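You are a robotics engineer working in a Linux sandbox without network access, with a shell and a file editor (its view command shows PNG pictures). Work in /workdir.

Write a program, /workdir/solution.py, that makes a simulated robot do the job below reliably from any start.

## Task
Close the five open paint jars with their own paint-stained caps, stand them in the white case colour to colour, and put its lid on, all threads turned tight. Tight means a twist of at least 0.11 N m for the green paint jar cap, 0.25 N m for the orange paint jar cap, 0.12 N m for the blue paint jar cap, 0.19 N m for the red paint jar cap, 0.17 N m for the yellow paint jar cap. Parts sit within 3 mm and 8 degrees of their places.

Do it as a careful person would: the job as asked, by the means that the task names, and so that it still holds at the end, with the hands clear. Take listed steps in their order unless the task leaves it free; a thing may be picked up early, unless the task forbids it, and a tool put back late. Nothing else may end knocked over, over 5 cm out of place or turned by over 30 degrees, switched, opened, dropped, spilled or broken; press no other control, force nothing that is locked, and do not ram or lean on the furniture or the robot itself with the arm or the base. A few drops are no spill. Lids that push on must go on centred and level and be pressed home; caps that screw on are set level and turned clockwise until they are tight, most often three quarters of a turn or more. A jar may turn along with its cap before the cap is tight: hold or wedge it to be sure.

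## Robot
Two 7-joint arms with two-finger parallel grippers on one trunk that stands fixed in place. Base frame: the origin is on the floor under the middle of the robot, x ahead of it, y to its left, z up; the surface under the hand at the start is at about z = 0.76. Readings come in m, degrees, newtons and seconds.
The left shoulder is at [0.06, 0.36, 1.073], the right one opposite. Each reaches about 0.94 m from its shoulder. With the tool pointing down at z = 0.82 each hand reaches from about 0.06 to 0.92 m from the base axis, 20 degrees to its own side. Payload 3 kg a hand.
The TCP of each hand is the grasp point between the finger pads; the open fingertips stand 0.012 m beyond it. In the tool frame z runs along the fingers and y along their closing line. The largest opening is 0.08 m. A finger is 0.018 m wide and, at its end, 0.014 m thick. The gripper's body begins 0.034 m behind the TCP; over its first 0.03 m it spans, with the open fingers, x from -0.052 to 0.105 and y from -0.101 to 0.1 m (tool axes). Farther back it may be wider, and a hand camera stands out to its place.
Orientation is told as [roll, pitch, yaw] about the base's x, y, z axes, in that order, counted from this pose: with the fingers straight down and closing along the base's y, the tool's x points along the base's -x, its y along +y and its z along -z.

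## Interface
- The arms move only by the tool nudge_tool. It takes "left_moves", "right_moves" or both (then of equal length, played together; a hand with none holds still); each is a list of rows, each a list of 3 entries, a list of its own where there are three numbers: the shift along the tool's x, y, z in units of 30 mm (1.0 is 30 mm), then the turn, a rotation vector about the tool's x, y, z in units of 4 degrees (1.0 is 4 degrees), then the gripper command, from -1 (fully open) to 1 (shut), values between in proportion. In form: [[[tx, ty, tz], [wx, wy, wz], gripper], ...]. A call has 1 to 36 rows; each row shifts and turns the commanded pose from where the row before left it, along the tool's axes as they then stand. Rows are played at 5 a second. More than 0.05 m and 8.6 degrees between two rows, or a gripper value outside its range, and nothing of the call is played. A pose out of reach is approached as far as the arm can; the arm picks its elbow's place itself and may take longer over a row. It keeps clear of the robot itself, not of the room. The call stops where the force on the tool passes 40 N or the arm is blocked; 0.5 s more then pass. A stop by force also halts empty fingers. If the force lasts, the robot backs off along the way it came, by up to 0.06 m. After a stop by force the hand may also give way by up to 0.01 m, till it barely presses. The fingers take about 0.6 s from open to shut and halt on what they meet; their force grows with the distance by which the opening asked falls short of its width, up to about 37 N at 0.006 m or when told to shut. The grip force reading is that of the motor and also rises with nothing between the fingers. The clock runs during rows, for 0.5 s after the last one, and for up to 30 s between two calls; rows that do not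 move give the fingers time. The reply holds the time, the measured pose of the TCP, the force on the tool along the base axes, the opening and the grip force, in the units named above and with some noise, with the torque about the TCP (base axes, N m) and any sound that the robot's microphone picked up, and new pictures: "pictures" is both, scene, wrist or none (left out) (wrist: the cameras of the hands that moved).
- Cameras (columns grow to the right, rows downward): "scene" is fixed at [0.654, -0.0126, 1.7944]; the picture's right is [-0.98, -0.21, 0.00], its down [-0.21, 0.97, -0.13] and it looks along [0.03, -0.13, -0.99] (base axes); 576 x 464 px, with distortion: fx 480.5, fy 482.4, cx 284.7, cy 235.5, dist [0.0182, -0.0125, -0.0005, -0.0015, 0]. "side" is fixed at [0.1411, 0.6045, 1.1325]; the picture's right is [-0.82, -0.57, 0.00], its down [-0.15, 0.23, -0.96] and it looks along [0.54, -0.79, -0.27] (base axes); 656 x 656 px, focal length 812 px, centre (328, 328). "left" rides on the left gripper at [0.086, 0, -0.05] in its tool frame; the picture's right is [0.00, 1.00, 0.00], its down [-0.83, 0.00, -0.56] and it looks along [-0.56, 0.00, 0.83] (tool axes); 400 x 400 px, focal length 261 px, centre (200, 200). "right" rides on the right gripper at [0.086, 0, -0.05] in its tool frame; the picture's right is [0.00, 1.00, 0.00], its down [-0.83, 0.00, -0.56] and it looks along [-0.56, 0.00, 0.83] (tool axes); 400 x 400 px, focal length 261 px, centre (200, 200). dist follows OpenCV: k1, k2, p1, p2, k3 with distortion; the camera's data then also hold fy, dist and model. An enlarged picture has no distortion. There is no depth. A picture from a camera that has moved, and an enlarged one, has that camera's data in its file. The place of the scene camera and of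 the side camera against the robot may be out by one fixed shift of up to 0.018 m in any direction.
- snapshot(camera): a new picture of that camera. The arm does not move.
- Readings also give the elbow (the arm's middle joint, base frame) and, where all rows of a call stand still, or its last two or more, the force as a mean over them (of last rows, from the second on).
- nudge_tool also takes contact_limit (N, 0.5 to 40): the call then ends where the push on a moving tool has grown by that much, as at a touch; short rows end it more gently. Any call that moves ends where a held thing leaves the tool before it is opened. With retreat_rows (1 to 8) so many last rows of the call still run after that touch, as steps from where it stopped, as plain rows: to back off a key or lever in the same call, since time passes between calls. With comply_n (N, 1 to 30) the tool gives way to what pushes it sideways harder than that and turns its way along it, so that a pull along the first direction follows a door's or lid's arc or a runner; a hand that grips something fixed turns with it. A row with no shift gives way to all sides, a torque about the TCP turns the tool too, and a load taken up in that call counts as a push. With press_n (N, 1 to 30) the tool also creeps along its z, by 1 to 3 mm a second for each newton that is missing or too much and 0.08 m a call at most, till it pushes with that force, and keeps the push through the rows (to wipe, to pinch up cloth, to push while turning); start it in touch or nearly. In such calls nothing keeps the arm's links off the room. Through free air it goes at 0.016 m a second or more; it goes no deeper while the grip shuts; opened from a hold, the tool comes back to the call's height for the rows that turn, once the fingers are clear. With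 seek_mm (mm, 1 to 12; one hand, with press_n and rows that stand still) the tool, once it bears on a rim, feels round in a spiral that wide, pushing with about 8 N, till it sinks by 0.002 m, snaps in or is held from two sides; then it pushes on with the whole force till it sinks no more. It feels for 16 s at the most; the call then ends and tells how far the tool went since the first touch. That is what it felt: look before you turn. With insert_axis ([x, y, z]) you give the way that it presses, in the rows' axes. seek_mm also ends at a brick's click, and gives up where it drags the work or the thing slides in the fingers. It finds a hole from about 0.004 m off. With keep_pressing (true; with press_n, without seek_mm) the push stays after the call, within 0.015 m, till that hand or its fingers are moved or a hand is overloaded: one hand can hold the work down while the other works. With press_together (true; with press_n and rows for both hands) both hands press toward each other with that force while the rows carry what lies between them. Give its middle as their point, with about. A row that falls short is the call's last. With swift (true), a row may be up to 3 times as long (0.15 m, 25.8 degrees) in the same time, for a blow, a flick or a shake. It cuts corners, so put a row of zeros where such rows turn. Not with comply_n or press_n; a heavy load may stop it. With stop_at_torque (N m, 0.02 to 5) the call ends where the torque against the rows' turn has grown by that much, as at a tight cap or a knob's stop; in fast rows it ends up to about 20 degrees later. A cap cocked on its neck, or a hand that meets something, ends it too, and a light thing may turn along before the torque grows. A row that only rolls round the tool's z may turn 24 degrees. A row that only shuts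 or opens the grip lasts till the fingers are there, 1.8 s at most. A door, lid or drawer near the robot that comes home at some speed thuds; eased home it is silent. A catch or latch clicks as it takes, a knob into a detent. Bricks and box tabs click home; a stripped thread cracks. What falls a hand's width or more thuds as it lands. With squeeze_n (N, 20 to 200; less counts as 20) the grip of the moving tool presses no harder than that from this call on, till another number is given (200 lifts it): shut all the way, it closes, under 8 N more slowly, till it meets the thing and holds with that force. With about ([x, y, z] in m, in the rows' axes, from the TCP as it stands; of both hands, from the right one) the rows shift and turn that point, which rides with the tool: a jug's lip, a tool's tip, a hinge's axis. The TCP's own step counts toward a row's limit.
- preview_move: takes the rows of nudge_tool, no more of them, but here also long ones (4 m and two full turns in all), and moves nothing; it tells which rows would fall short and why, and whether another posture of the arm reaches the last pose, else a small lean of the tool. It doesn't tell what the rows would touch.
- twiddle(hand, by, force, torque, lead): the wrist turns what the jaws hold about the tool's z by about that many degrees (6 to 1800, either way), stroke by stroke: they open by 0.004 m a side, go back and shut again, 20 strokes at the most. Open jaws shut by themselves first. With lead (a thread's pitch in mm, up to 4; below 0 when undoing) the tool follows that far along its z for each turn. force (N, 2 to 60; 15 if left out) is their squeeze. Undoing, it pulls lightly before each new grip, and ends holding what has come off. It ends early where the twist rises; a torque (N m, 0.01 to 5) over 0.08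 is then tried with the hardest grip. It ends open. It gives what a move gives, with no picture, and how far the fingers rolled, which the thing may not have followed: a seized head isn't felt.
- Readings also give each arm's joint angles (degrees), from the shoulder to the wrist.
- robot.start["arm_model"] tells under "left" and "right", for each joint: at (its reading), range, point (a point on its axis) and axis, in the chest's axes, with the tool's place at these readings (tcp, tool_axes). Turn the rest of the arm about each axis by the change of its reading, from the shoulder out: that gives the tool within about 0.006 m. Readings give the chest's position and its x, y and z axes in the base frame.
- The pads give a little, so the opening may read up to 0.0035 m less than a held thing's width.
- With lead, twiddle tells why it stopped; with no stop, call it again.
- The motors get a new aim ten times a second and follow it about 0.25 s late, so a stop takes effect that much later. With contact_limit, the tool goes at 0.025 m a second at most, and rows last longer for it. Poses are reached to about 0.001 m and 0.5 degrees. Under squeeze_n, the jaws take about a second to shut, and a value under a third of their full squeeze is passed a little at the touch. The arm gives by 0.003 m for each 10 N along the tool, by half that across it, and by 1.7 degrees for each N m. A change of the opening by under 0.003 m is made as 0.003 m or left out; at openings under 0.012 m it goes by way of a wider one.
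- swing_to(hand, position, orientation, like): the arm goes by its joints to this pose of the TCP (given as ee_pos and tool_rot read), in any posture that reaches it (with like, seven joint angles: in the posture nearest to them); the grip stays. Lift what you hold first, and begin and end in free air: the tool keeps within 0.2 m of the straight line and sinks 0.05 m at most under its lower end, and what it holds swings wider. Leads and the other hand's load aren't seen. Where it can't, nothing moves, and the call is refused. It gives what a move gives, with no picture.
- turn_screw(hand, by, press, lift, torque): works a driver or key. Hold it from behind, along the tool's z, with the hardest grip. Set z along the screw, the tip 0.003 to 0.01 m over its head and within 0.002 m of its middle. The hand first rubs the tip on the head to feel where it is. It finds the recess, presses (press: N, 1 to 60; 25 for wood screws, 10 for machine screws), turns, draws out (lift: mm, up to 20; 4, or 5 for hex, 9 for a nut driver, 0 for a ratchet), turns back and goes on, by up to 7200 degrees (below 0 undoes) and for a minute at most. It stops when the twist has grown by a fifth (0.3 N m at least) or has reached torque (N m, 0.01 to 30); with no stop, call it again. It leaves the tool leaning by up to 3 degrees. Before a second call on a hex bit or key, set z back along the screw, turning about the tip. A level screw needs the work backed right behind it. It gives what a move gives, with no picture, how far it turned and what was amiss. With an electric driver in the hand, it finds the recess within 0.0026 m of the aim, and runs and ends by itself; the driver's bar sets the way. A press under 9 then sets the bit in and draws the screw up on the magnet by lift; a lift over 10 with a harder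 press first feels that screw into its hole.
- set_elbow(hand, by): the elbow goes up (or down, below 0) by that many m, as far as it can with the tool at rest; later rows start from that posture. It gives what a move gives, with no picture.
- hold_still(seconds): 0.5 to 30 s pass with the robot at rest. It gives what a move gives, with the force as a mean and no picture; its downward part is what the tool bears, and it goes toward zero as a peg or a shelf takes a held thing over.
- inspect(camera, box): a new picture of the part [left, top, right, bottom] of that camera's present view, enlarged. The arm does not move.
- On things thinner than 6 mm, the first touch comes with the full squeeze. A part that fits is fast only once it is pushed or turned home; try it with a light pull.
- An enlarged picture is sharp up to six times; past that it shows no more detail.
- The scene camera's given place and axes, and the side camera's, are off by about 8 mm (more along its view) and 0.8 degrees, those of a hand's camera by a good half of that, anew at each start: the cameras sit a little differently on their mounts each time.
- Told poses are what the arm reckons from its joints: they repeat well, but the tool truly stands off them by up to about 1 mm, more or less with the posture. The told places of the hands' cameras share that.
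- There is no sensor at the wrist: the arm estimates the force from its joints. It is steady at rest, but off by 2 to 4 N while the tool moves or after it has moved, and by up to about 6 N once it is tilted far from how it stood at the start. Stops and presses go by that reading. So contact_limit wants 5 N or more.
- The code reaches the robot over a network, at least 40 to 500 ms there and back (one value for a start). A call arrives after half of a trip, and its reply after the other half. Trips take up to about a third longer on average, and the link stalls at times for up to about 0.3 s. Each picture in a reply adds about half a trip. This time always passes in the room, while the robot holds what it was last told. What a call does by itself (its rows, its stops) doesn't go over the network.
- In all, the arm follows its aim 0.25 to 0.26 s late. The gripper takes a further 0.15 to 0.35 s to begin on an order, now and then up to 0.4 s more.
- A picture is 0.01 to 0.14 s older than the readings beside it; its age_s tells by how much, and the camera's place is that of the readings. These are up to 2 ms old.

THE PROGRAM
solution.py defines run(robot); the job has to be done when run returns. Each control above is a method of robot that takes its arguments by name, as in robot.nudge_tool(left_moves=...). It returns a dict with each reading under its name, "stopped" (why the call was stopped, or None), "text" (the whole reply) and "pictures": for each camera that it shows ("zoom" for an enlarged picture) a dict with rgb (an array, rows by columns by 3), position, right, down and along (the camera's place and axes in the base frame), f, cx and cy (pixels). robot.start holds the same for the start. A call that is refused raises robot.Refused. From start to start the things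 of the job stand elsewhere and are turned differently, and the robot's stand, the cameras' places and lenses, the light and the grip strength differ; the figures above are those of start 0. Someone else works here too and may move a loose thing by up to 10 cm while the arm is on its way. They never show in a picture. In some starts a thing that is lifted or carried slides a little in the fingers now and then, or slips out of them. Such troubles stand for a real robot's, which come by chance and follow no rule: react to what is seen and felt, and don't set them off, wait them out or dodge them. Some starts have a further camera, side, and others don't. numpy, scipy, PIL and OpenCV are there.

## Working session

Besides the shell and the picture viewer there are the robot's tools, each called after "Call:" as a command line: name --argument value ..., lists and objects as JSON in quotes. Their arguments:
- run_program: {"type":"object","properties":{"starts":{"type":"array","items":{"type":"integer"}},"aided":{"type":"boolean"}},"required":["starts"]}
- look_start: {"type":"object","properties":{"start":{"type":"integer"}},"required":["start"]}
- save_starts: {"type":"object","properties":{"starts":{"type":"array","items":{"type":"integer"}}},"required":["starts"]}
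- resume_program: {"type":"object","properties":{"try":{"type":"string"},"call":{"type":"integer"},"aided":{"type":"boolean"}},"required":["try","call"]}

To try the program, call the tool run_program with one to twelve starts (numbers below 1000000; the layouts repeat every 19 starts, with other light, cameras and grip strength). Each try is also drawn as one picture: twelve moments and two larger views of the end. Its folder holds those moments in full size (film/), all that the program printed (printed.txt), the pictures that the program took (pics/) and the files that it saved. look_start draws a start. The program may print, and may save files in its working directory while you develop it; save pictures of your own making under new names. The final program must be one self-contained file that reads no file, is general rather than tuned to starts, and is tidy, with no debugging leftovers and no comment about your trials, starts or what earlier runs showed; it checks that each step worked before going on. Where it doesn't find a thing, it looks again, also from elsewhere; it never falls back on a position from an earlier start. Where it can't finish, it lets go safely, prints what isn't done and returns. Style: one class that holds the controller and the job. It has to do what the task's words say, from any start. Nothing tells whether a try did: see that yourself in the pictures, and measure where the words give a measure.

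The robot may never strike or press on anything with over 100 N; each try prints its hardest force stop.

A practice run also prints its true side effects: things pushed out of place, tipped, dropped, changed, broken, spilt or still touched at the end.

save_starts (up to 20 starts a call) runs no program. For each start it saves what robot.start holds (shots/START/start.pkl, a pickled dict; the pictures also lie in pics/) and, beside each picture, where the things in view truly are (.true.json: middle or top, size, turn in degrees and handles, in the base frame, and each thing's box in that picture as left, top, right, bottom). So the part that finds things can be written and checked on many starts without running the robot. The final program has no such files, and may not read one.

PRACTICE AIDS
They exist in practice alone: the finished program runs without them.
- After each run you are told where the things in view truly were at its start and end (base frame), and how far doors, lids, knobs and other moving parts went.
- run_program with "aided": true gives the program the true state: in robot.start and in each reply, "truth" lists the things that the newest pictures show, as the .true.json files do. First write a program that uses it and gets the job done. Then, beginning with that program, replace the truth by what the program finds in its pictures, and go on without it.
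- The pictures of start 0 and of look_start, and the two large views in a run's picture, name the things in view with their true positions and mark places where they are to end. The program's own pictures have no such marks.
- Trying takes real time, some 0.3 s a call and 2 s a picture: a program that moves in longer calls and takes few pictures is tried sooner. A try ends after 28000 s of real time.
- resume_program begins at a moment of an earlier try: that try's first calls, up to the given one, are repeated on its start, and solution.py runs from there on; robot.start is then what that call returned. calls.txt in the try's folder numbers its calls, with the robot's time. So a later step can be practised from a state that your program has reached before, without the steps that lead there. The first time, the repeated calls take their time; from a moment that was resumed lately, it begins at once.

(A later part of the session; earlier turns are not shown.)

```bash
cd /workdir && ls dev && cat dev/mk.sh && wc dev/top.py dev/job.py && cat dev/top.py
```

```text
a.txt
a1.py
b.txt
ba.pkl
ba1.py
ba2.py
base.py
c1.py
crops.py
dbg.py
drop.py
e1.py
e2.py
e3.py
e4.py
e5.py
e6.py
e7.py
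e8.py
e9.py
ed.py
ed1.py
ed2.py
ed3.py
ed4.py
ed5.py
ed6.py
ed7.py
ed8.py
f1.py
g.py
g1.py
h.py
h_tmp.py
job.py
job_024.bak
job_026.bak
k1.py
k2.py
l1.py
l10.py
l2.py
l3.py
l4.py
l5.py
l6.py
l7.py
l8.py
l9.py
lid.pkl
lidh.py
lidrun.py
lidstat.py
ly2.pkl
lying.pkl
m1.py
m2.py
m3.py
m4.py
m5.py
m6.py
m7.py
m8.py
m_scene_0.png
m_scene_1.png
m_scene_2.png
mk.sh
mkres.py
mont.py
mt.py
ortho.py
room.py
sheet.py
show.py
sol.py
st123.py
summ.py
t1.py
t2.py
t3.py
t4.py
t5.py
t6.py
t7.py
t8.py
t9.py
tip.py
top.py
top_024.bak
top_026.bak
tri.py
u1.py
u10.py
u11.py
u12.py
u13.py
u14.py
u15.py
u16.py
u17.py
u18.py
u19.py
u2.py
u20.py
u3.py
u4.py
u5.py
u6.py
u7.py
u8.py
u9.py
v.png
v1.png
vis.py
x1.py
x2.py
z1.png
cd /workdir; cat dev/top.py dev/job.py > dev/sol.py; if [ "$1" = final ]; then cp dev/sol.py solution.py; else cat dev/sol.py dev/dbg.py $1 > solution.py; fi; python -m py_compile solution.py && wc -l solution.py
  542  3488 26872 dev/top.py
  927  6084 50407 dev/job.py
 1469  9572 77279 total
"""Close five paint jars with their own caps, stand them in their case and put its lid on.

Everything is found with the hand cameras, by laying outline models on the edges in their pictures.
The right hand takes a cap, the left hand turns it over, and the right hand screws it on. The left
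hand then holds the jar while the right one tightens the cap. Each step is checked by sight or touch;
after a mishap the hands put down what they hold, the parts are found anew and the step is repeated.
"""
import colorsys
import itertools
from types import SimpleNamespace

import cv2
import numpy as np
from scipy import fft, ndimage
from scipy.optimize import linear_sum_assignment
from scipy.spatial.transform import Rotation

TWIST = dict(red=0.19, orange=0.25, yellow=0.17, green=0.11, blue=0.12)  # N m that count as tight
HUE = dict(red=0, orange=9, yellow=38, green=106, blue=238)
CAP_RADIUS = dict(red=0.015, orange=0.015, yellow=0.015, green=0.015, blue=0.0165)
SIZES = ("red", "blue")  # one colour for each size of cap
CAP_HEIGHT = 0.012
CLOSED_HEIGHT = 0.0417
THREAD_PITCH = 0.0027
WELLS = 0.038 * np.arange(-2, 3)  # along the case
WELL_FLOOR = 0.004
LID_HEIGHT = 0.044
LID_GRIP = 0.037  # above its lower side
LID_SEAT = 0.006
TABLE = 0.76
SURE = 0.55  # share of the outline of the case or the lid that leaves no doubt

SIDE = dict(left=1, right=-1)
OTHER = dict(left="right", right="left")
UP = np.array([0.0, 0.0, 1.0])
TOOL_DOWN = np.diag([-1.0, 1.0, -1.0])
LENS = np.array([0.086, 0.0, -0.05])
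LENS_AXES = Rotation.from_euler("xyz", [-34.2, 0, 90], degrees=True).as_matrix()
WRIST_GIVE = 1.7  # degrees for each N m
GENTLE, HARD = 20, 200  # squeeze, N
CRUISE = TABLE + 0.15
LEVEL = {hand: np.array([[0.0, side, 0.0], [0.0, 0.0, -side], [-1.0, 0.0, 0.0]])
         for hand, side in SIDE.items()}  # pointing at the other hand, camera below
LEVEL_JOINTS = dict(left=[9, 24, 24, 150, 120, 78, -178], right=[20, 5, 10, 158, 112, 60, -160])


# ---------------------------------------------------------------- geometry

def turn(axes, degrees):
    return Rotation.from_euler(axes, degrees, degrees=True).as_matrix()


def down(yaw=0.0, tilt=0.0):
    """Orientation of a hand that points down; a positive tilt raises its camera."""
    return turn("yz", [tilt, yaw]) @ TOOL_DOWN


def wrap(angle, period=360):
    return (angle + period / 2) % period - period / 2


def at(place, z):
    return np.array([place[0], place[1], z])


def distance(a, b):
    return np.hypot(a[0] - b[0], a[1] - b[1])


def heading(R):
    return np.degrees(np.arctan2(R[1, 0], R[0, 0]))


def same_way(R, like):
    """The axes of a box, or these turned by half a turn, whichever are nearer to the given ones."""
    return R if R[:, 0] @ like[:, 0] > 0 else R @ turn("z", 180)


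def turn_between(A, B):
    return Rotation.from_matrix(A.T @ B).as_rotvec(degrees=True)


def told_angles(R):
    """Roll, pitch and yaw of a tool's axes, the way the robot counts them."""
    R = R @ TOOL_DOWN
    yaw = heading(R) if np.hypot(R[0, 0], R[1, 0]) > 1e-6 else 0.0
    R = turn("z", -yaw) @ R
    return np.r_[np.degrees([np.arctan2(-R[1, 2], R[1, 1]), np.arctan2(-R[2, 0], R[0, 0])]), yaw].tolist()


def box_points(x, y, z, step):
    axes = [np.linspace(low, high, max(2, int((high - low) / step) + 1)) for low, high in (x, y, z)]
    points = np.array(list(itertools.product(*axes)))
    return points[(np.isclose(points, points.min(0)) | np.isclose(points, points.max(0))).any(1)]


def body_points():
    """Surface points of the gripper's body, wrist and camera, in tool axes."""
    bar = box_points((-0.02, 0.02), (-0.102, 0.102), (-0.09, -0.034), 0.01)
    bar[:, 0] *= 1 + 6.4 * (-0.034 - bar[:, 2])
    return np.vstack([bar, box_points((-0.054, -0.03), (-0.02, 0.02), (-0.086, -0.048), 0.012),
                      box_points((0.07, 0.104), (-0.015, 0.015), (-0.085, -0.05), 0.012)])


def finger_points(width):
    finger = box_points((-0.009, 0.009), (0, 0.014), (-0.034, 0.012), 0.0045)
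    finger[:, 1] = width / 2 + finger[:, 1] * (1 + 33 * np.maximum(-0.008 - finger[:, 2], 0))
    return np.vstack([finger, finger * [1, -1, 1]])


def gap(points, thing):
    """How far each point is from a thing that stands on the table; below zero inside it."""
    if thing.kind == "case" and thing.filled:
        jars = [make_thing("closed jar", colour, thing.p + thing.R @ [x, 0, WELL_FLOOR]) for x, colour in thing.filled.items()]
        return np.min([gap(points, part) for part in jars + [altered(thing, filled={})]], 0)
    shape = model(thing)
    local = (points - thing.p) @ thing.R
    beside = np.linalg.norm(np.maximum(np.abs(local[..., :2]) - shape.core, 0), axis=-1) - shape.radius
    return np.maximum(beside, local[..., 2] - shape.height)


def breadth(thing, yaw):
    """The width of a thing between the fingers of a hand with that yaw."""
    shape = model(thing)
    return 2 * (shape.radius + np.abs(down(yaw)[:, 1] @ thing.R[:, :2]) @ shape.core)


def along(box, near):
    """The yaw nearest to the given one with which a hand closes across the case or the lid."""
    return near + wrap(heading(box.R) - near, 180)


def grips(thing, height):
    """Yaws of the hand and offsets of the tool with which a jar or cap can be taken from above.

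    A jar on its side is taken across its body, or by the upper half of its ends."""
    if thing.kind != "lying jar":
        return [(yaw, height * UP) for yaw in range(-360, 361, 10)]
    return [(heading(thing.R) + yaw, thing.R @ ([0, 0, 0.032] if yaw % 180 else [-0.007, 0, height]))
            for yaw in range(-360, 361, 90)]


def in_line(eye, point, z):
    """Where the line of sight through a point passes the height z above the table."""
    return eye + (point - eye) * (TABLE + z - eye[2]) / (point[2] - eye[2])


def table_grid(middle, half, step):
    offsets = np.arange(-half, half, step)
    return np.stack(np.meshgrid(middle[0] + offsets, middle[1] + offsets, TABLE), -1)[:, :, 0]


# ---------------------------------------------------------------- outline models
# An outline is an array with one row of place and direction for each of its points.

def segment(a, b, count=20):
    a, b = np.array(a, float), np.array(b, float)
    return np.c_[np.linspace(a, b, count), np.tile((b - a) / np.linalg.norm(b - a), (count, 1))]


def arc(radius, z, middle=0.0, half=np.pi, count=48, x=0.0):
    t = middle + np.linspace(-half, half, max(3, int(count * half / np.pi)), endpoint=half < np.pi)
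    return np.c_[x + radius * np.cos(t), radius * np.sin(t), z + 0 * t, -np.sin(t), np.cos(t), 0 * t]


def oblong(a, b, z):
    return np.vstack([segment((-a, s * b, z), (a, s * b, z), 32) for s in (-1, 1)]
                     + [segment((s * a, -b, z), (s * a, b, z), 32) for s in (-1, 1)])


def facing(eye, radius):
    """Middle and half width (radians) of the side of an upright cylinder that faces the eye."""
    return np.arctan2(eye[1], eye[0]), np.arccos(min(1.0, radius / (np.hypot(*eye[:2]) + 1e-9)))


def wall(eye, radius, low, high):
    """The two side lines of an upright cylinder."""
    middle, half = facing(eye, radius)
    if half < 0.5:
        return np.zeros((0, 6))
    feet = [radius * np.array([np.cos(t), np.sin(t)]) for t in (middle - half, middle + half)]
    return np.vstack([segment(at(xy, low), at(xy, high), int((high - low) / 0.002)) for xy in feet])


def jar_body(eye):
    side = facing(eye, 0.015)
    return [arc(0.0149, 0.002, *side), arc(0.0145, 0.0256, *side, count=24), wall(eye, 0.015, 0.003, 0.024)]


def cap_side(eye, radius, z):
    return [arc(radius - 0.0002, z, *facing(eye, radius)), wall(eye, radius - 0.0002, z + 0.001, z + 0.011)]


def laid(outline):
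    """The outline of an upright jar, laid on its side with the cap along x."""
    return outline[:, [2, 1, 0, 5, 4, 3]] * [1, 1, -1, 1, 1, -1] + [-CLOSED_HEIGHT / 2, 0, 0.015, 0, 0, 0]


def lying_jar(eye, radius):
    """The outline of a closed jar on its side."""
    eye = np.array([0.015 - eye[2], eye[1], eye[0] + CLOSED_HEIGHT / 2])
    middle, half = facing(eye, 0.015)
    rims = [arc(0.0138, 0.0004, middle, half), arc(0.0128, 0.0266, middle, min(half, 1.1)),
            arc(radius - 0.0005, CLOSED_HEIGHT, middle, half)]
    return laid(np.vstack(rims + cap_side(eye, radius, CLOSED_HEIGHT - CAP_HEIGHT) + [wall(eye, 0.0148, 0.003, 0.026)]))


def lid_mouth(eye):
    mouth = oblong(0.1014, 0.0265, 0.0)
    outward = np.sign(mouth[:, :3]) * mouth[:, [4, 3, 5]]
    return [mouth[((eye - mouth[:, :3]) * outward).sum(1) > 0]]


def model(thing):
    """The shape of a thing, with the origin under its middle.

    `parts` are level pieces of its outline that show from all sides, `sides(eye)` gives the rest, and
    `fine` are edges that show only close up; a thing without such parts has `rough` ones to be found by.
    `paint` are places where its colour shows, `plain` tells whether its top is of one even colour, and
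    `least` is the share of its outline that has to show."""
    def quarters(z, *radii):
        return [np.vstack(pieces) for pieces in zip(*[np.split(arc(r, z), 4) for r in radii])]

    def ring(z, inner, outer):
        return [arc(r, z, count=24) for r in np.linspace(inner, outer, 4)]

    r = CAP_RADIUS.get(thing.colour, 0.015)
    shape = dict(radius=r, core=(0, 0), yaws=[0], paint=None, plain=None, least=0.53, sides=lambda eye: [], fine=[])
    if thing.kind == "cap, mouth up":
        shape.update(height=CAP_HEIGHT, parts=quarters(CAP_HEIGHT, r - 0.0004, r - 0.0016), paint=ring(0.003, 0.001, 0.005),
                     plain=False, sides=lambda eye: cap_side(eye, r - 0.0005, 0))
    elif thing.kind == "cap":
        shape.update(height=CAP_HEIGHT, parts=quarters(CAP_HEIGHT, r - 0.0011), plain=True,
                     sides=lambda eye: cap_side(eye, r, 0))
    elif thing.kind == "open jar":
        shape.update(height=0.038, radius=0.015, parts=quarters(0.038, 0.0095, 0.0114), paint=ring(0.038, 0.003, 0.011),
                     plain=False, least=0.42, sides=lambda eye: jar_body(eye) + [arc(0.0121, 0.034, *facing(eye, 0.012))])
    elif thing.kind == "closed jar":
        shape.update(height=CLOSED_HEIGHT, parts=quarters(CLOSED_HEIGHT, r - 0.0011), plain=True, least=0.45,
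                     sides=lambda eye: jar_body(eye) + cap_side(eye, r, CLOSED_HEIGHT - CAP_HEIGHT))
    elif thing.kind == "lying jar":
        rough = [segment((-0.018, y, 0.015), (0.019, y, 0.015)) for y in (-0.015, 0.015)]
        rough += [np.vstack([segment((x, -0.009, 0.028), (x, 0.009, 0.028), 12) for x in xs])
                  for xs in ([-0.0205], [0.0055, 0.009], [0.0208])]
        shape.update(height=0.031, radius=0.015, core=(CLOSED_HEIGHT / 2 - 0.015, 0), yaws=np.arange(0, 360, 6), parts=[],
                     rough=rough, sides=lambda eye: [lying_jar(eye, r)], least=0.5,
                     paint=[laid(arc(0.0145, z, np.pi, 0.7)) for z in (0.002, 0.0245, 0.0255)])
    elif thing.kind == "well":
        shape.update(height=0.018, parts=quarters(0.018, 0.0159, 0.0182), paint=ring(0.018, 0.0166, 0.0175), least=0.45)
    else:
        shape.update(radius=0.005, core=(0.097, 0.0215), yaws=np.arange(0, 180, 3), least=0.35)
        if thing.kind == "lid":
            shape.update(height=LID_HEIGHT, parts=np.split(oblong(0.1014, 0.0265, 0.0437), 4), sides=lid_mouth,
                         fine=np.split(oblong(0.0961, 0.02, 0.0437), 4)[2:])
        else:
            tops = {x: arc(CAP_RADIUS[colour] - 0.0008, WELL_FLOOR + CLOSED_HEIGHT, x=x) for x, colour in thing.filled.items()}
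            shape.update(height=0.046 if tops else 0.018, parts=[tops.get(x, arc(0.018, 0.018, x=x)) for x in WELLS])
    shape = SimpleNamespace(**shape)
    shape.outline = lambda eye: np.vstack(shape.parts + shape.sides(eye))
    shape.close_up = lambda eye: np.vstack([shape.outline(eye)] + shape.fine)
    return shape


def make_thing(kind, colour=None, p=None, R=np.eye(3), **more):
    return SimpleNamespace(kind=kind, colour=colour, p=p, R=R, **more)


def name(thing):
    return f"the {thing.colour or 'paint'} {thing.kind}"


def altered(thing, **changes):
    return SimpleNamespace(**{**vars(thing), **changes})


# ---------------------------------------------------------------- pictures

def project(view, points):
    d = (points - view.origin) @ view.axes
    return view.centre + view.f * d[..., :2] / np.maximum(d[..., 2:], 1e-3)


def pixel_size(view):
    return (view.origin[2] - TABLE) / view.f


def sample(image, uv):
    """Values of an image at pixel places of shape (rows, columns, 2); zero outside."""
    return cv2.remap(image, uv.astype(np.float32), None, cv2.INTER_LINEAR)


def finger_pieces(width):
    """Corners of the convex pieces of both fingers, in tool axes."""
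    pieces = (((-0.001, 0.015, 0.0115), (-0.001, 0.015, -0.008)), ((0.003, 0.016, -0.006), (0.012, 0.028, -0.034)))
    return [np.array([[x, side * (width / 2 + y), z] for *ys, z in piece for y in ys for x in (-0.011, 0.0095)])
            for side in (-1, 1) for piece in pieces]


def make_view(shot, camera):
    """A hand camera's picture with its true pose, and a mask of what the fingers leave free."""
    picture, p, width = shot
    told = Rotation.from_matrix(np.c_[picture["right"], picture["down"], picture["along"]]).as_matrix()
    R = told @ LENS_AXES.T
    view = SimpleNamespace(rgb=picture["rgb"], f=picture["f"], centre=np.array([picture["cx"], picture["cy"]]) - 0.5,
                           origin=p + R @ camera.place, axes=R @ camera.axes, white=camera.white, cache={})
    valid = np.ones(view.rgb.shape[:2], np.uint8)
    for corners in finger_pieces(width):
        cv2.fillConvexPoly(valid, cv2.convexHull(project(view, p + corners @ R.T).round().astype(np.int32)), 0)
    view.valid = cv2.erode(valid, np.ones((5, 5), np.uint8), borderValue=0).astype(np.float32)
    return view


def thin_edges(rgb, blur):
    """Colour edges one pixel wide, as vectors of twice their angle that are at most 1 long."""
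    r, g, b = np.moveaxis(np.log(cv2.GaussianBlur(rgb.astype(np.float32), (0, 0), blur) + 25), -1, 0)
    image = np.dstack([(r + g + b) / 3, 1.3 * (r - g), 1.3 * (b - (r + g) / 2)])
    gx, gy = (cv2.Sobel(image, -1, i, 1 - i, scale=blur / 8) for i in (1, 0))
    field = np.dstack([(gx * gx - gy * gy).sum(2), 2 * (gx * gy).sum(2)])
    power = np.linalg.norm(field, axis=2) + 1e-12
    angle = np.arctan2(field[..., 1], field[..., 0]) / 2
    across = np.dstack([np.cos(angle), np.sin(angle)])
    grid = np.dstack(np.meshgrid(np.arange(rgb.shape[1]), np.arange(rgb.shape[0])))
    ridge = (power >= sample(power, grid + across)) & (power > sample(power, grid - across))
    noise = np.clip(25 * np.percentile(power, 25), 0.006 ** 2, 0.02 ** 2)
    return field * (ridge / (power + noise))[..., None].astype(np.float32)


def widen(field, sigma):
    field = cv2.GaussianBlur(field, (0, 0), sigma) * np.float32(2.5 * sigma)
    return field / np.maximum(1, np.linalg.norm(field, axis=2, keepdims=True))


def edges(view, sigma):
    sigma = round(max(sigma, 0.9), 1)
    if "thin" not in view.cache:
        view.cache["thin"] = thin_edges(view.rgb, 1.4 if pixel_size(view) < 0.0003 else 0.9) * view.valid[..., None]
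    if sigma not in view.cache:
        view.cache[sigma] = widen(view.cache["thin"], sigma)
    return view.cache[sigma]


def fit(views, outline, p, R, spread, grain=0.0004, frame=np.eye(3)):
    """Lay an outline on the pictures' edges, by a random search that narrows in stages.

    outline(eye) is the outline in the model's axes, as seen from that place in those axes. `spread`
    is how far the pose may be out: three shifts (m) and three turns (degrees) in `frame`.
    Returns the place, the axes and the share of the outline that lies on edges."""
    def scorer():
        terms, shown = [], 0
        for view in views:
            shape = outline((view.origin - p) @ R)
            arm = shape[:, :3] @ R.T
            uv = project(view, p + arm)
            tangent = project(view, p + arm + 1e-4 * shape[:, 3:] @ R.T) - uv
            angle = 2 * np.arctan2(tangent[:, 1], tangent[:, 0])
            steps = [axis + 0 * arm for axis in frame.T] + [np.cross(axis, arm) for axis in frame.T]
            slope = np.array([project(view, p + arm + 1e-4 * step) - uv for step in steps]) / 1e-4
            field = edges(view, blur * view.f / np.linalg.norm(p - view.origin))
            terms.append((field, uv, slope.reshape(6, -1), -np.c_[np.cos(angle), np.sin(angle)]))
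            shown += sample(view.valid, uv[None]).sum()
        count = max(shown, 0.6 * sum(len(term[1]) for term in terms))
        return lambda moves: sum(np.einsum("knc,nc->k", sample(field, uv + (moves @ slope).reshape(len(moves), -1, 2)), want)
                                 for field, uv, slope, want in terms) / count

    spread = np.r_[spread[:3], np.radians(spread[3:])]
    rng = np.random.default_rng(0)
    total, width, blur = np.zeros(6), spread.copy(), max(grain, spread[:3].max() / 6)
    for stage in range(8):
        support, best = scorer(), np.zeros(6)
        for _ in range(3):
            moves = best + np.r_[np.zeros((1, 6)), rng.normal(size=(500 if stage else 2500, 6))] * width
            value = support(moves) - 0.01 * (((total + moves) / (spread + 1e-9)) ** 2).sum(1)
            elite = moves[np.argsort(value)[-12:]]
            best = elite[-1]
            width = 0.5 * width + 0.5 * np.minimum(width, np.sqrt(((elite - best) ** 2).mean(0)))
        total += best
        p, R = p + frame @ best[:3], Rotation.from_rotvec(frame @ best[3:]).as_matrix() @ R
        blur = max(grain, blur * 0.65)
        width = np.maximum(2 * width, spread * 0.3 * 0.6 ** stage)
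    return p, R, float(scorer()(np.zeros((1, 6)))[0])


def calibrate(pictures):
    """A hand camera's true pose, from the dark pads of the open fingers, and its white, from the table."""
    rgb = np.max([cv2.GaussianBlur(picture["rgb"], (0, 0), 0.5) for picture in pictures], 0)
    view = SimpleNamespace(rgb=rgb, f=pictures[0]["f"], centre=np.array([pictures[0]["cx"], pictures[0]["cy"]]) - 0.5,
                           origin=LENS, axes=LENS_AXES, valid=np.ones(rgb.shape[:2], np.float32), cache={"thin": thin_edges(rgb, 1.0)})
    grey = rgb.mean(2).astype(np.float32)
    dark = cv2.GaussianBlur(np.clip(0.6 - grey / np.median(grey), 0, 0.2), (0, 0), 12)
    pads = np.array([[0.0057, side * 0.0425, -0.0011] for side in (-1, 1)])
    shifts = np.array(list(itertools.product(*[np.arange(-0.018, 0.018, 0.00075)] * 3)))
    darkness = sample(dark, project(view, pads + shifts[:, None]).reshape(-1, 96, 2)).reshape(-1, 2).sum(1)
    outline = np.vstack([segment((0.0084, side * 0.0405, 0.01), (0.0084, side * 0.0485, 0.01)) for side in (-1, 1)]
                        + [segment((0.0084, side * 0.0495, -0.003), (0.0084, side * 0.0495, 0.009)) for side in (-1, 1)])
    p, R, support = fit([view], lambda eye: outline, shifts[darkness.argmax()], np.eye(3),
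                        [0.0015, 0.0015, 0.0015, 0, 0, 0.5], 0.0003, LENS_AXES)
    pixels = np.concatenate([picture["rgb"].reshape(-1, 3) for picture in pictures]).astype(float)
    pixels = pixels[(pixels.max(1) < 250) & (pixels.min(1) > 70)]
    white = np.median(pixels / pixels.mean(1, keepdims=True), 0)
    return SimpleNamespace(place=(LENS - p) @ R, axes=R.T @ LENS_AXES, white=white, support=support)


def candidates(view, shape, count):
    """The likeliest places and turns of a shape on the table: all its level parts must lie on edges."""
    ray = view.axes @ np.r_[(np.array(view.rgb.shape[1::-1]) / 2 - view.centre) / view.f, 1]
    depth = (TABLE + shape.height - view.origin[2]) / ray[2]
    pixel = 1.15 * depth / view.f
    step = max(pixel, 0.0005)
    grid = table_grid(view.origin + depth * ray, min(190 * step, 280 * pixel), step)
    size = [fft.next_fast_len(len(grid) + int((shape.core[0] + 0.02) / step))] * 2
    parts, spectra = shape.parts or shape.rough, {}
    for z in {part[0, 2] for part in parts}:
        uv = project(view, grid + z * UP)
        shown = cv2.erode(sample(view.valid, uv), np.ones((5, 5)))
        field = widen(thin_edges(sample(view.rgb, uv), 0.8) * shown[..., None], 1.0)
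        spectra[z] = fft.fft2(field[..., 0] + 1j * field[..., 1], size)
    maps = []
    for yaw in shape.yaws:
        R, votes = turn("z", yaw)[:2, :2], []
        for part in parts:
            column, row = np.round(part[:, :2] @ R.T / step).astype(int).T
            kernel = np.zeros(size, np.complex64)
            np.add.at(kernel, (row, column), -(part[:, 3:5] @ R.T @ [1, 1j]) ** 2 / len(part))
            votes.append(fft.ifft2(spectra[part[0, 2]] * fft.fft2(kernel).conj()).real[:len(grid), :len(grid)])
        maps.append((np.mean(votes, 0) + np.min(votes, 0)) / 2)
    score = np.array(maps)
    peaks = np.argwhere((score == ndimage.maximum_filter(score, 15, mode=("wrap", "reflect", "reflect"))) & (score > 0.18))
    peaks = sorted(map(tuple, peaks), key=lambda peak: -score[peak])[:count]
    return [(grid[row, column], turn("z", shape.yaws[index])) for index, row, column in peaks]


def paint_seen(view, thing):
    """Hue, saturation and brightness against the table of the paint that a thing shows."""
    points = thing.p + np.vstack(model(thing).paint)[:, :3] @ thing.R.T
    rgb = np.median(sample(view.rgb, project(view, points)[None])[0], 0) / view.white
    hue, saturation, value = colorsys.rgb_to_hsv(*rgb + 1e-3)
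    return 360 * hue, saturation, value / np.percentile(view.rgb, 75)


def mismatch(paint, colour):
    """Zero where the paint is of that colour, over 1 where it is clearly not."""
    hue, saturation, value = paint
    if colour == "blue":
        return (saturation * wrap(hue - HUE[colour]) / 25) ** 2 + (max(0, value - 0.45) / 0.3) ** 2
    return (wrap(hue - HUE[colour]) / 22) ** 2 + (max(0, 0.5 - saturation) / 0.25) ** 2


def could_be(seen, colour):
    """Whether a sighting has the paint of that colour or, where no paint shows, the size of its cap."""
    return mismatch(seen.paint, colour) < 1 if seen.paint else CAP_RADIUS[seen.colour] == CAP_RADIUS[colour]


def is_plain(view, thing):
    """Whether the top of a round thing is of one even colour, sheen aside, as a cap's is and a mouth is not."""
    shape = model(thing)
    points = np.vstack([arc(share * shape.radius, shape.height)[:, :3] for share in np.linspace(0.2, 0.8, 6)])
    shades = np.log(sample(view.rgb, project(view, thing.p + points)[None])[0] + 25.0)
    sheen = points @ np.linalg.lstsq(points, shades, rcond=None)[0]
    return np.percentile(np.linalg.norm(shades - sheen, axis=1), 80) < 0.175


def match(view, guesses, least=None):
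    """Those of the guessed things whose outline, top and paint show in a picture, the clearest first."""
    found = []
    for thing in guesses:
        shape = model(thing)
        p, R, support = fit([view], shape.outline, thing.p, thing.R, [0.002, 0.002, 0, 0, 0, np.ptp(shape.yaws[:2]) / 2],
                            max(0.0004, 1.3 * pixel_size(view)))
        seen = altered(thing, p=p, R=R, support=support, eye=view.origin)
        seen.paint = shape.paint and paint_seen(view, seen)
        if (support >= (least or shape.least) and shape.plain in (None, is_plain(view, seen))
                and (not seen.paint or min(mismatch(seen.paint, colour) for colour in HUE) < 1)):
            found.append(seen)
    return sorted(found, key=lambda seen: model(seen).least - seen.support)


def sightings(view, thing, count, least=None):
    """The things in a picture that are shaped like this one."""
    return match(view, [altered(thing, p=p, R=R) for p, R in candidates(view, model(thing), count)], least)


def identify(view, top):
    """The jar or cap, if any, whose top shows at this point."""
    things = [make_thing("open jar")] + [make_thing(kind, size) for kind in ("cap, mouth up", "cap", "closed jar") for size in SIZES]
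    return match(view, [altered(thing, p=at(in_line(view.origin, top, model(thing).height), TABLE)) for thing in things])[:1]


def sort_by_colour(found):
    """One thing for each colour, as far as there is one, out of sightings that may repeat each other."""
    distinct = []
    for seen in sorted(found, key=lambda seen: -seen.support):
        if all(distance(seen.p, other.p) > 0.022 for other in distinct):
            distinct.append(seen)
    if not distinct:
        return {}
    misfit = np.array([[mismatch(seen.paint, colour) for colour in HUE] for seen in distinct])
    cost = np.where(misfit < 1, misfit - 4 * np.array([[seen.support] for seen in distinct]), 10)
    return {list(HUE)[j]: altered(distinct[i], colour=list(HUE)[j])
            for i, j in zip(*linear_sum_assignment(cost)) if misfit[i, j] < 1}


def solid_mask(view):
    """Pixels that are much darker or more colourful than the table."""
    rgb = cv2.GaussianBlur(view.rgb, (0, 0), 0.7) / view.white
    low, high = rgb.min(2), rgb.max(2)
    mask = ((low < 0.42 * np.percentile(low, 70)) | (low + 5 < 0.6 * (high + 5))).astype(np.uint8)
    return cv2.morphologyEx(mask, cv2.MORPH_CLOSE, np.ones((7, 7), np.uint8)).astype(np.float32)


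def obstacle_field(views, middle, known):
    """A function that tells how far points are from what looks solid in all views, known things aside."""
    step = 0.003
    grid = table_grid(middle, 0.17, step)
    levels = np.arange(0.009, 0.13, step)
    solid, looks = True, 0
    for view in views:
        uv = project(view, np.concatenate([grid + z * UP for z in levels]))
        shown = sample(view.valid, uv) > 0.99
        solid, looks = solid & (~shown | (sample(solid_mask(view), uv) > 0.5)), looks + shown
    solid = (solid & (looks >= 2)).reshape(len(levels), *grid.shape[:2])
    columns = np.cumprod(ndimage.grey_closing(solid, (4, 1, 1)), 0).sum(0)
    heights = ndimage.grey_closing(np.r_[0, levels][columns], 5)
    for thing in known:
        heights[gap(grid, thing) < 0.007] = 0
    heights = ndimage.grey_opening(heights, 2)
    free = (step * np.arange(60) > heights[..., None] + 1e-4) | (heights[..., None] == 0)
    free[0, 0, 0] = False
    room = ndimage.distance_transform_edt(free) - ndimage.distance_transform_edt(~free)
    return lambda points: step * (ndimage.map_coordinates(
        room, ((points - grid[0, 0]) / step)[:, [1, 0, 2]].T, order=1, mode="nearest") - 1)


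def bare_table(views, grid):
    """How far each place of a grid is from anything but bare table."""
    busy, shown = np.zeros(grid.shape[:2], bool), np.zeros(grid.shape[:2], bool)
    for view in views:
        uv = project(view, grid)
        valid = cv2.erode(view.valid, np.ones((9, 9)))
        marks = np.linalg.norm(edges(view, 1.5), axis=2) > 0.85
        busy |= sample(marks * valid, uv) > 0.5
        shown |= sample(valid, uv) > 0.5
    return ndimage.distance_transform_edt(shown & ~busy) * distance(grid[0, 0], grid[0, 1])
```

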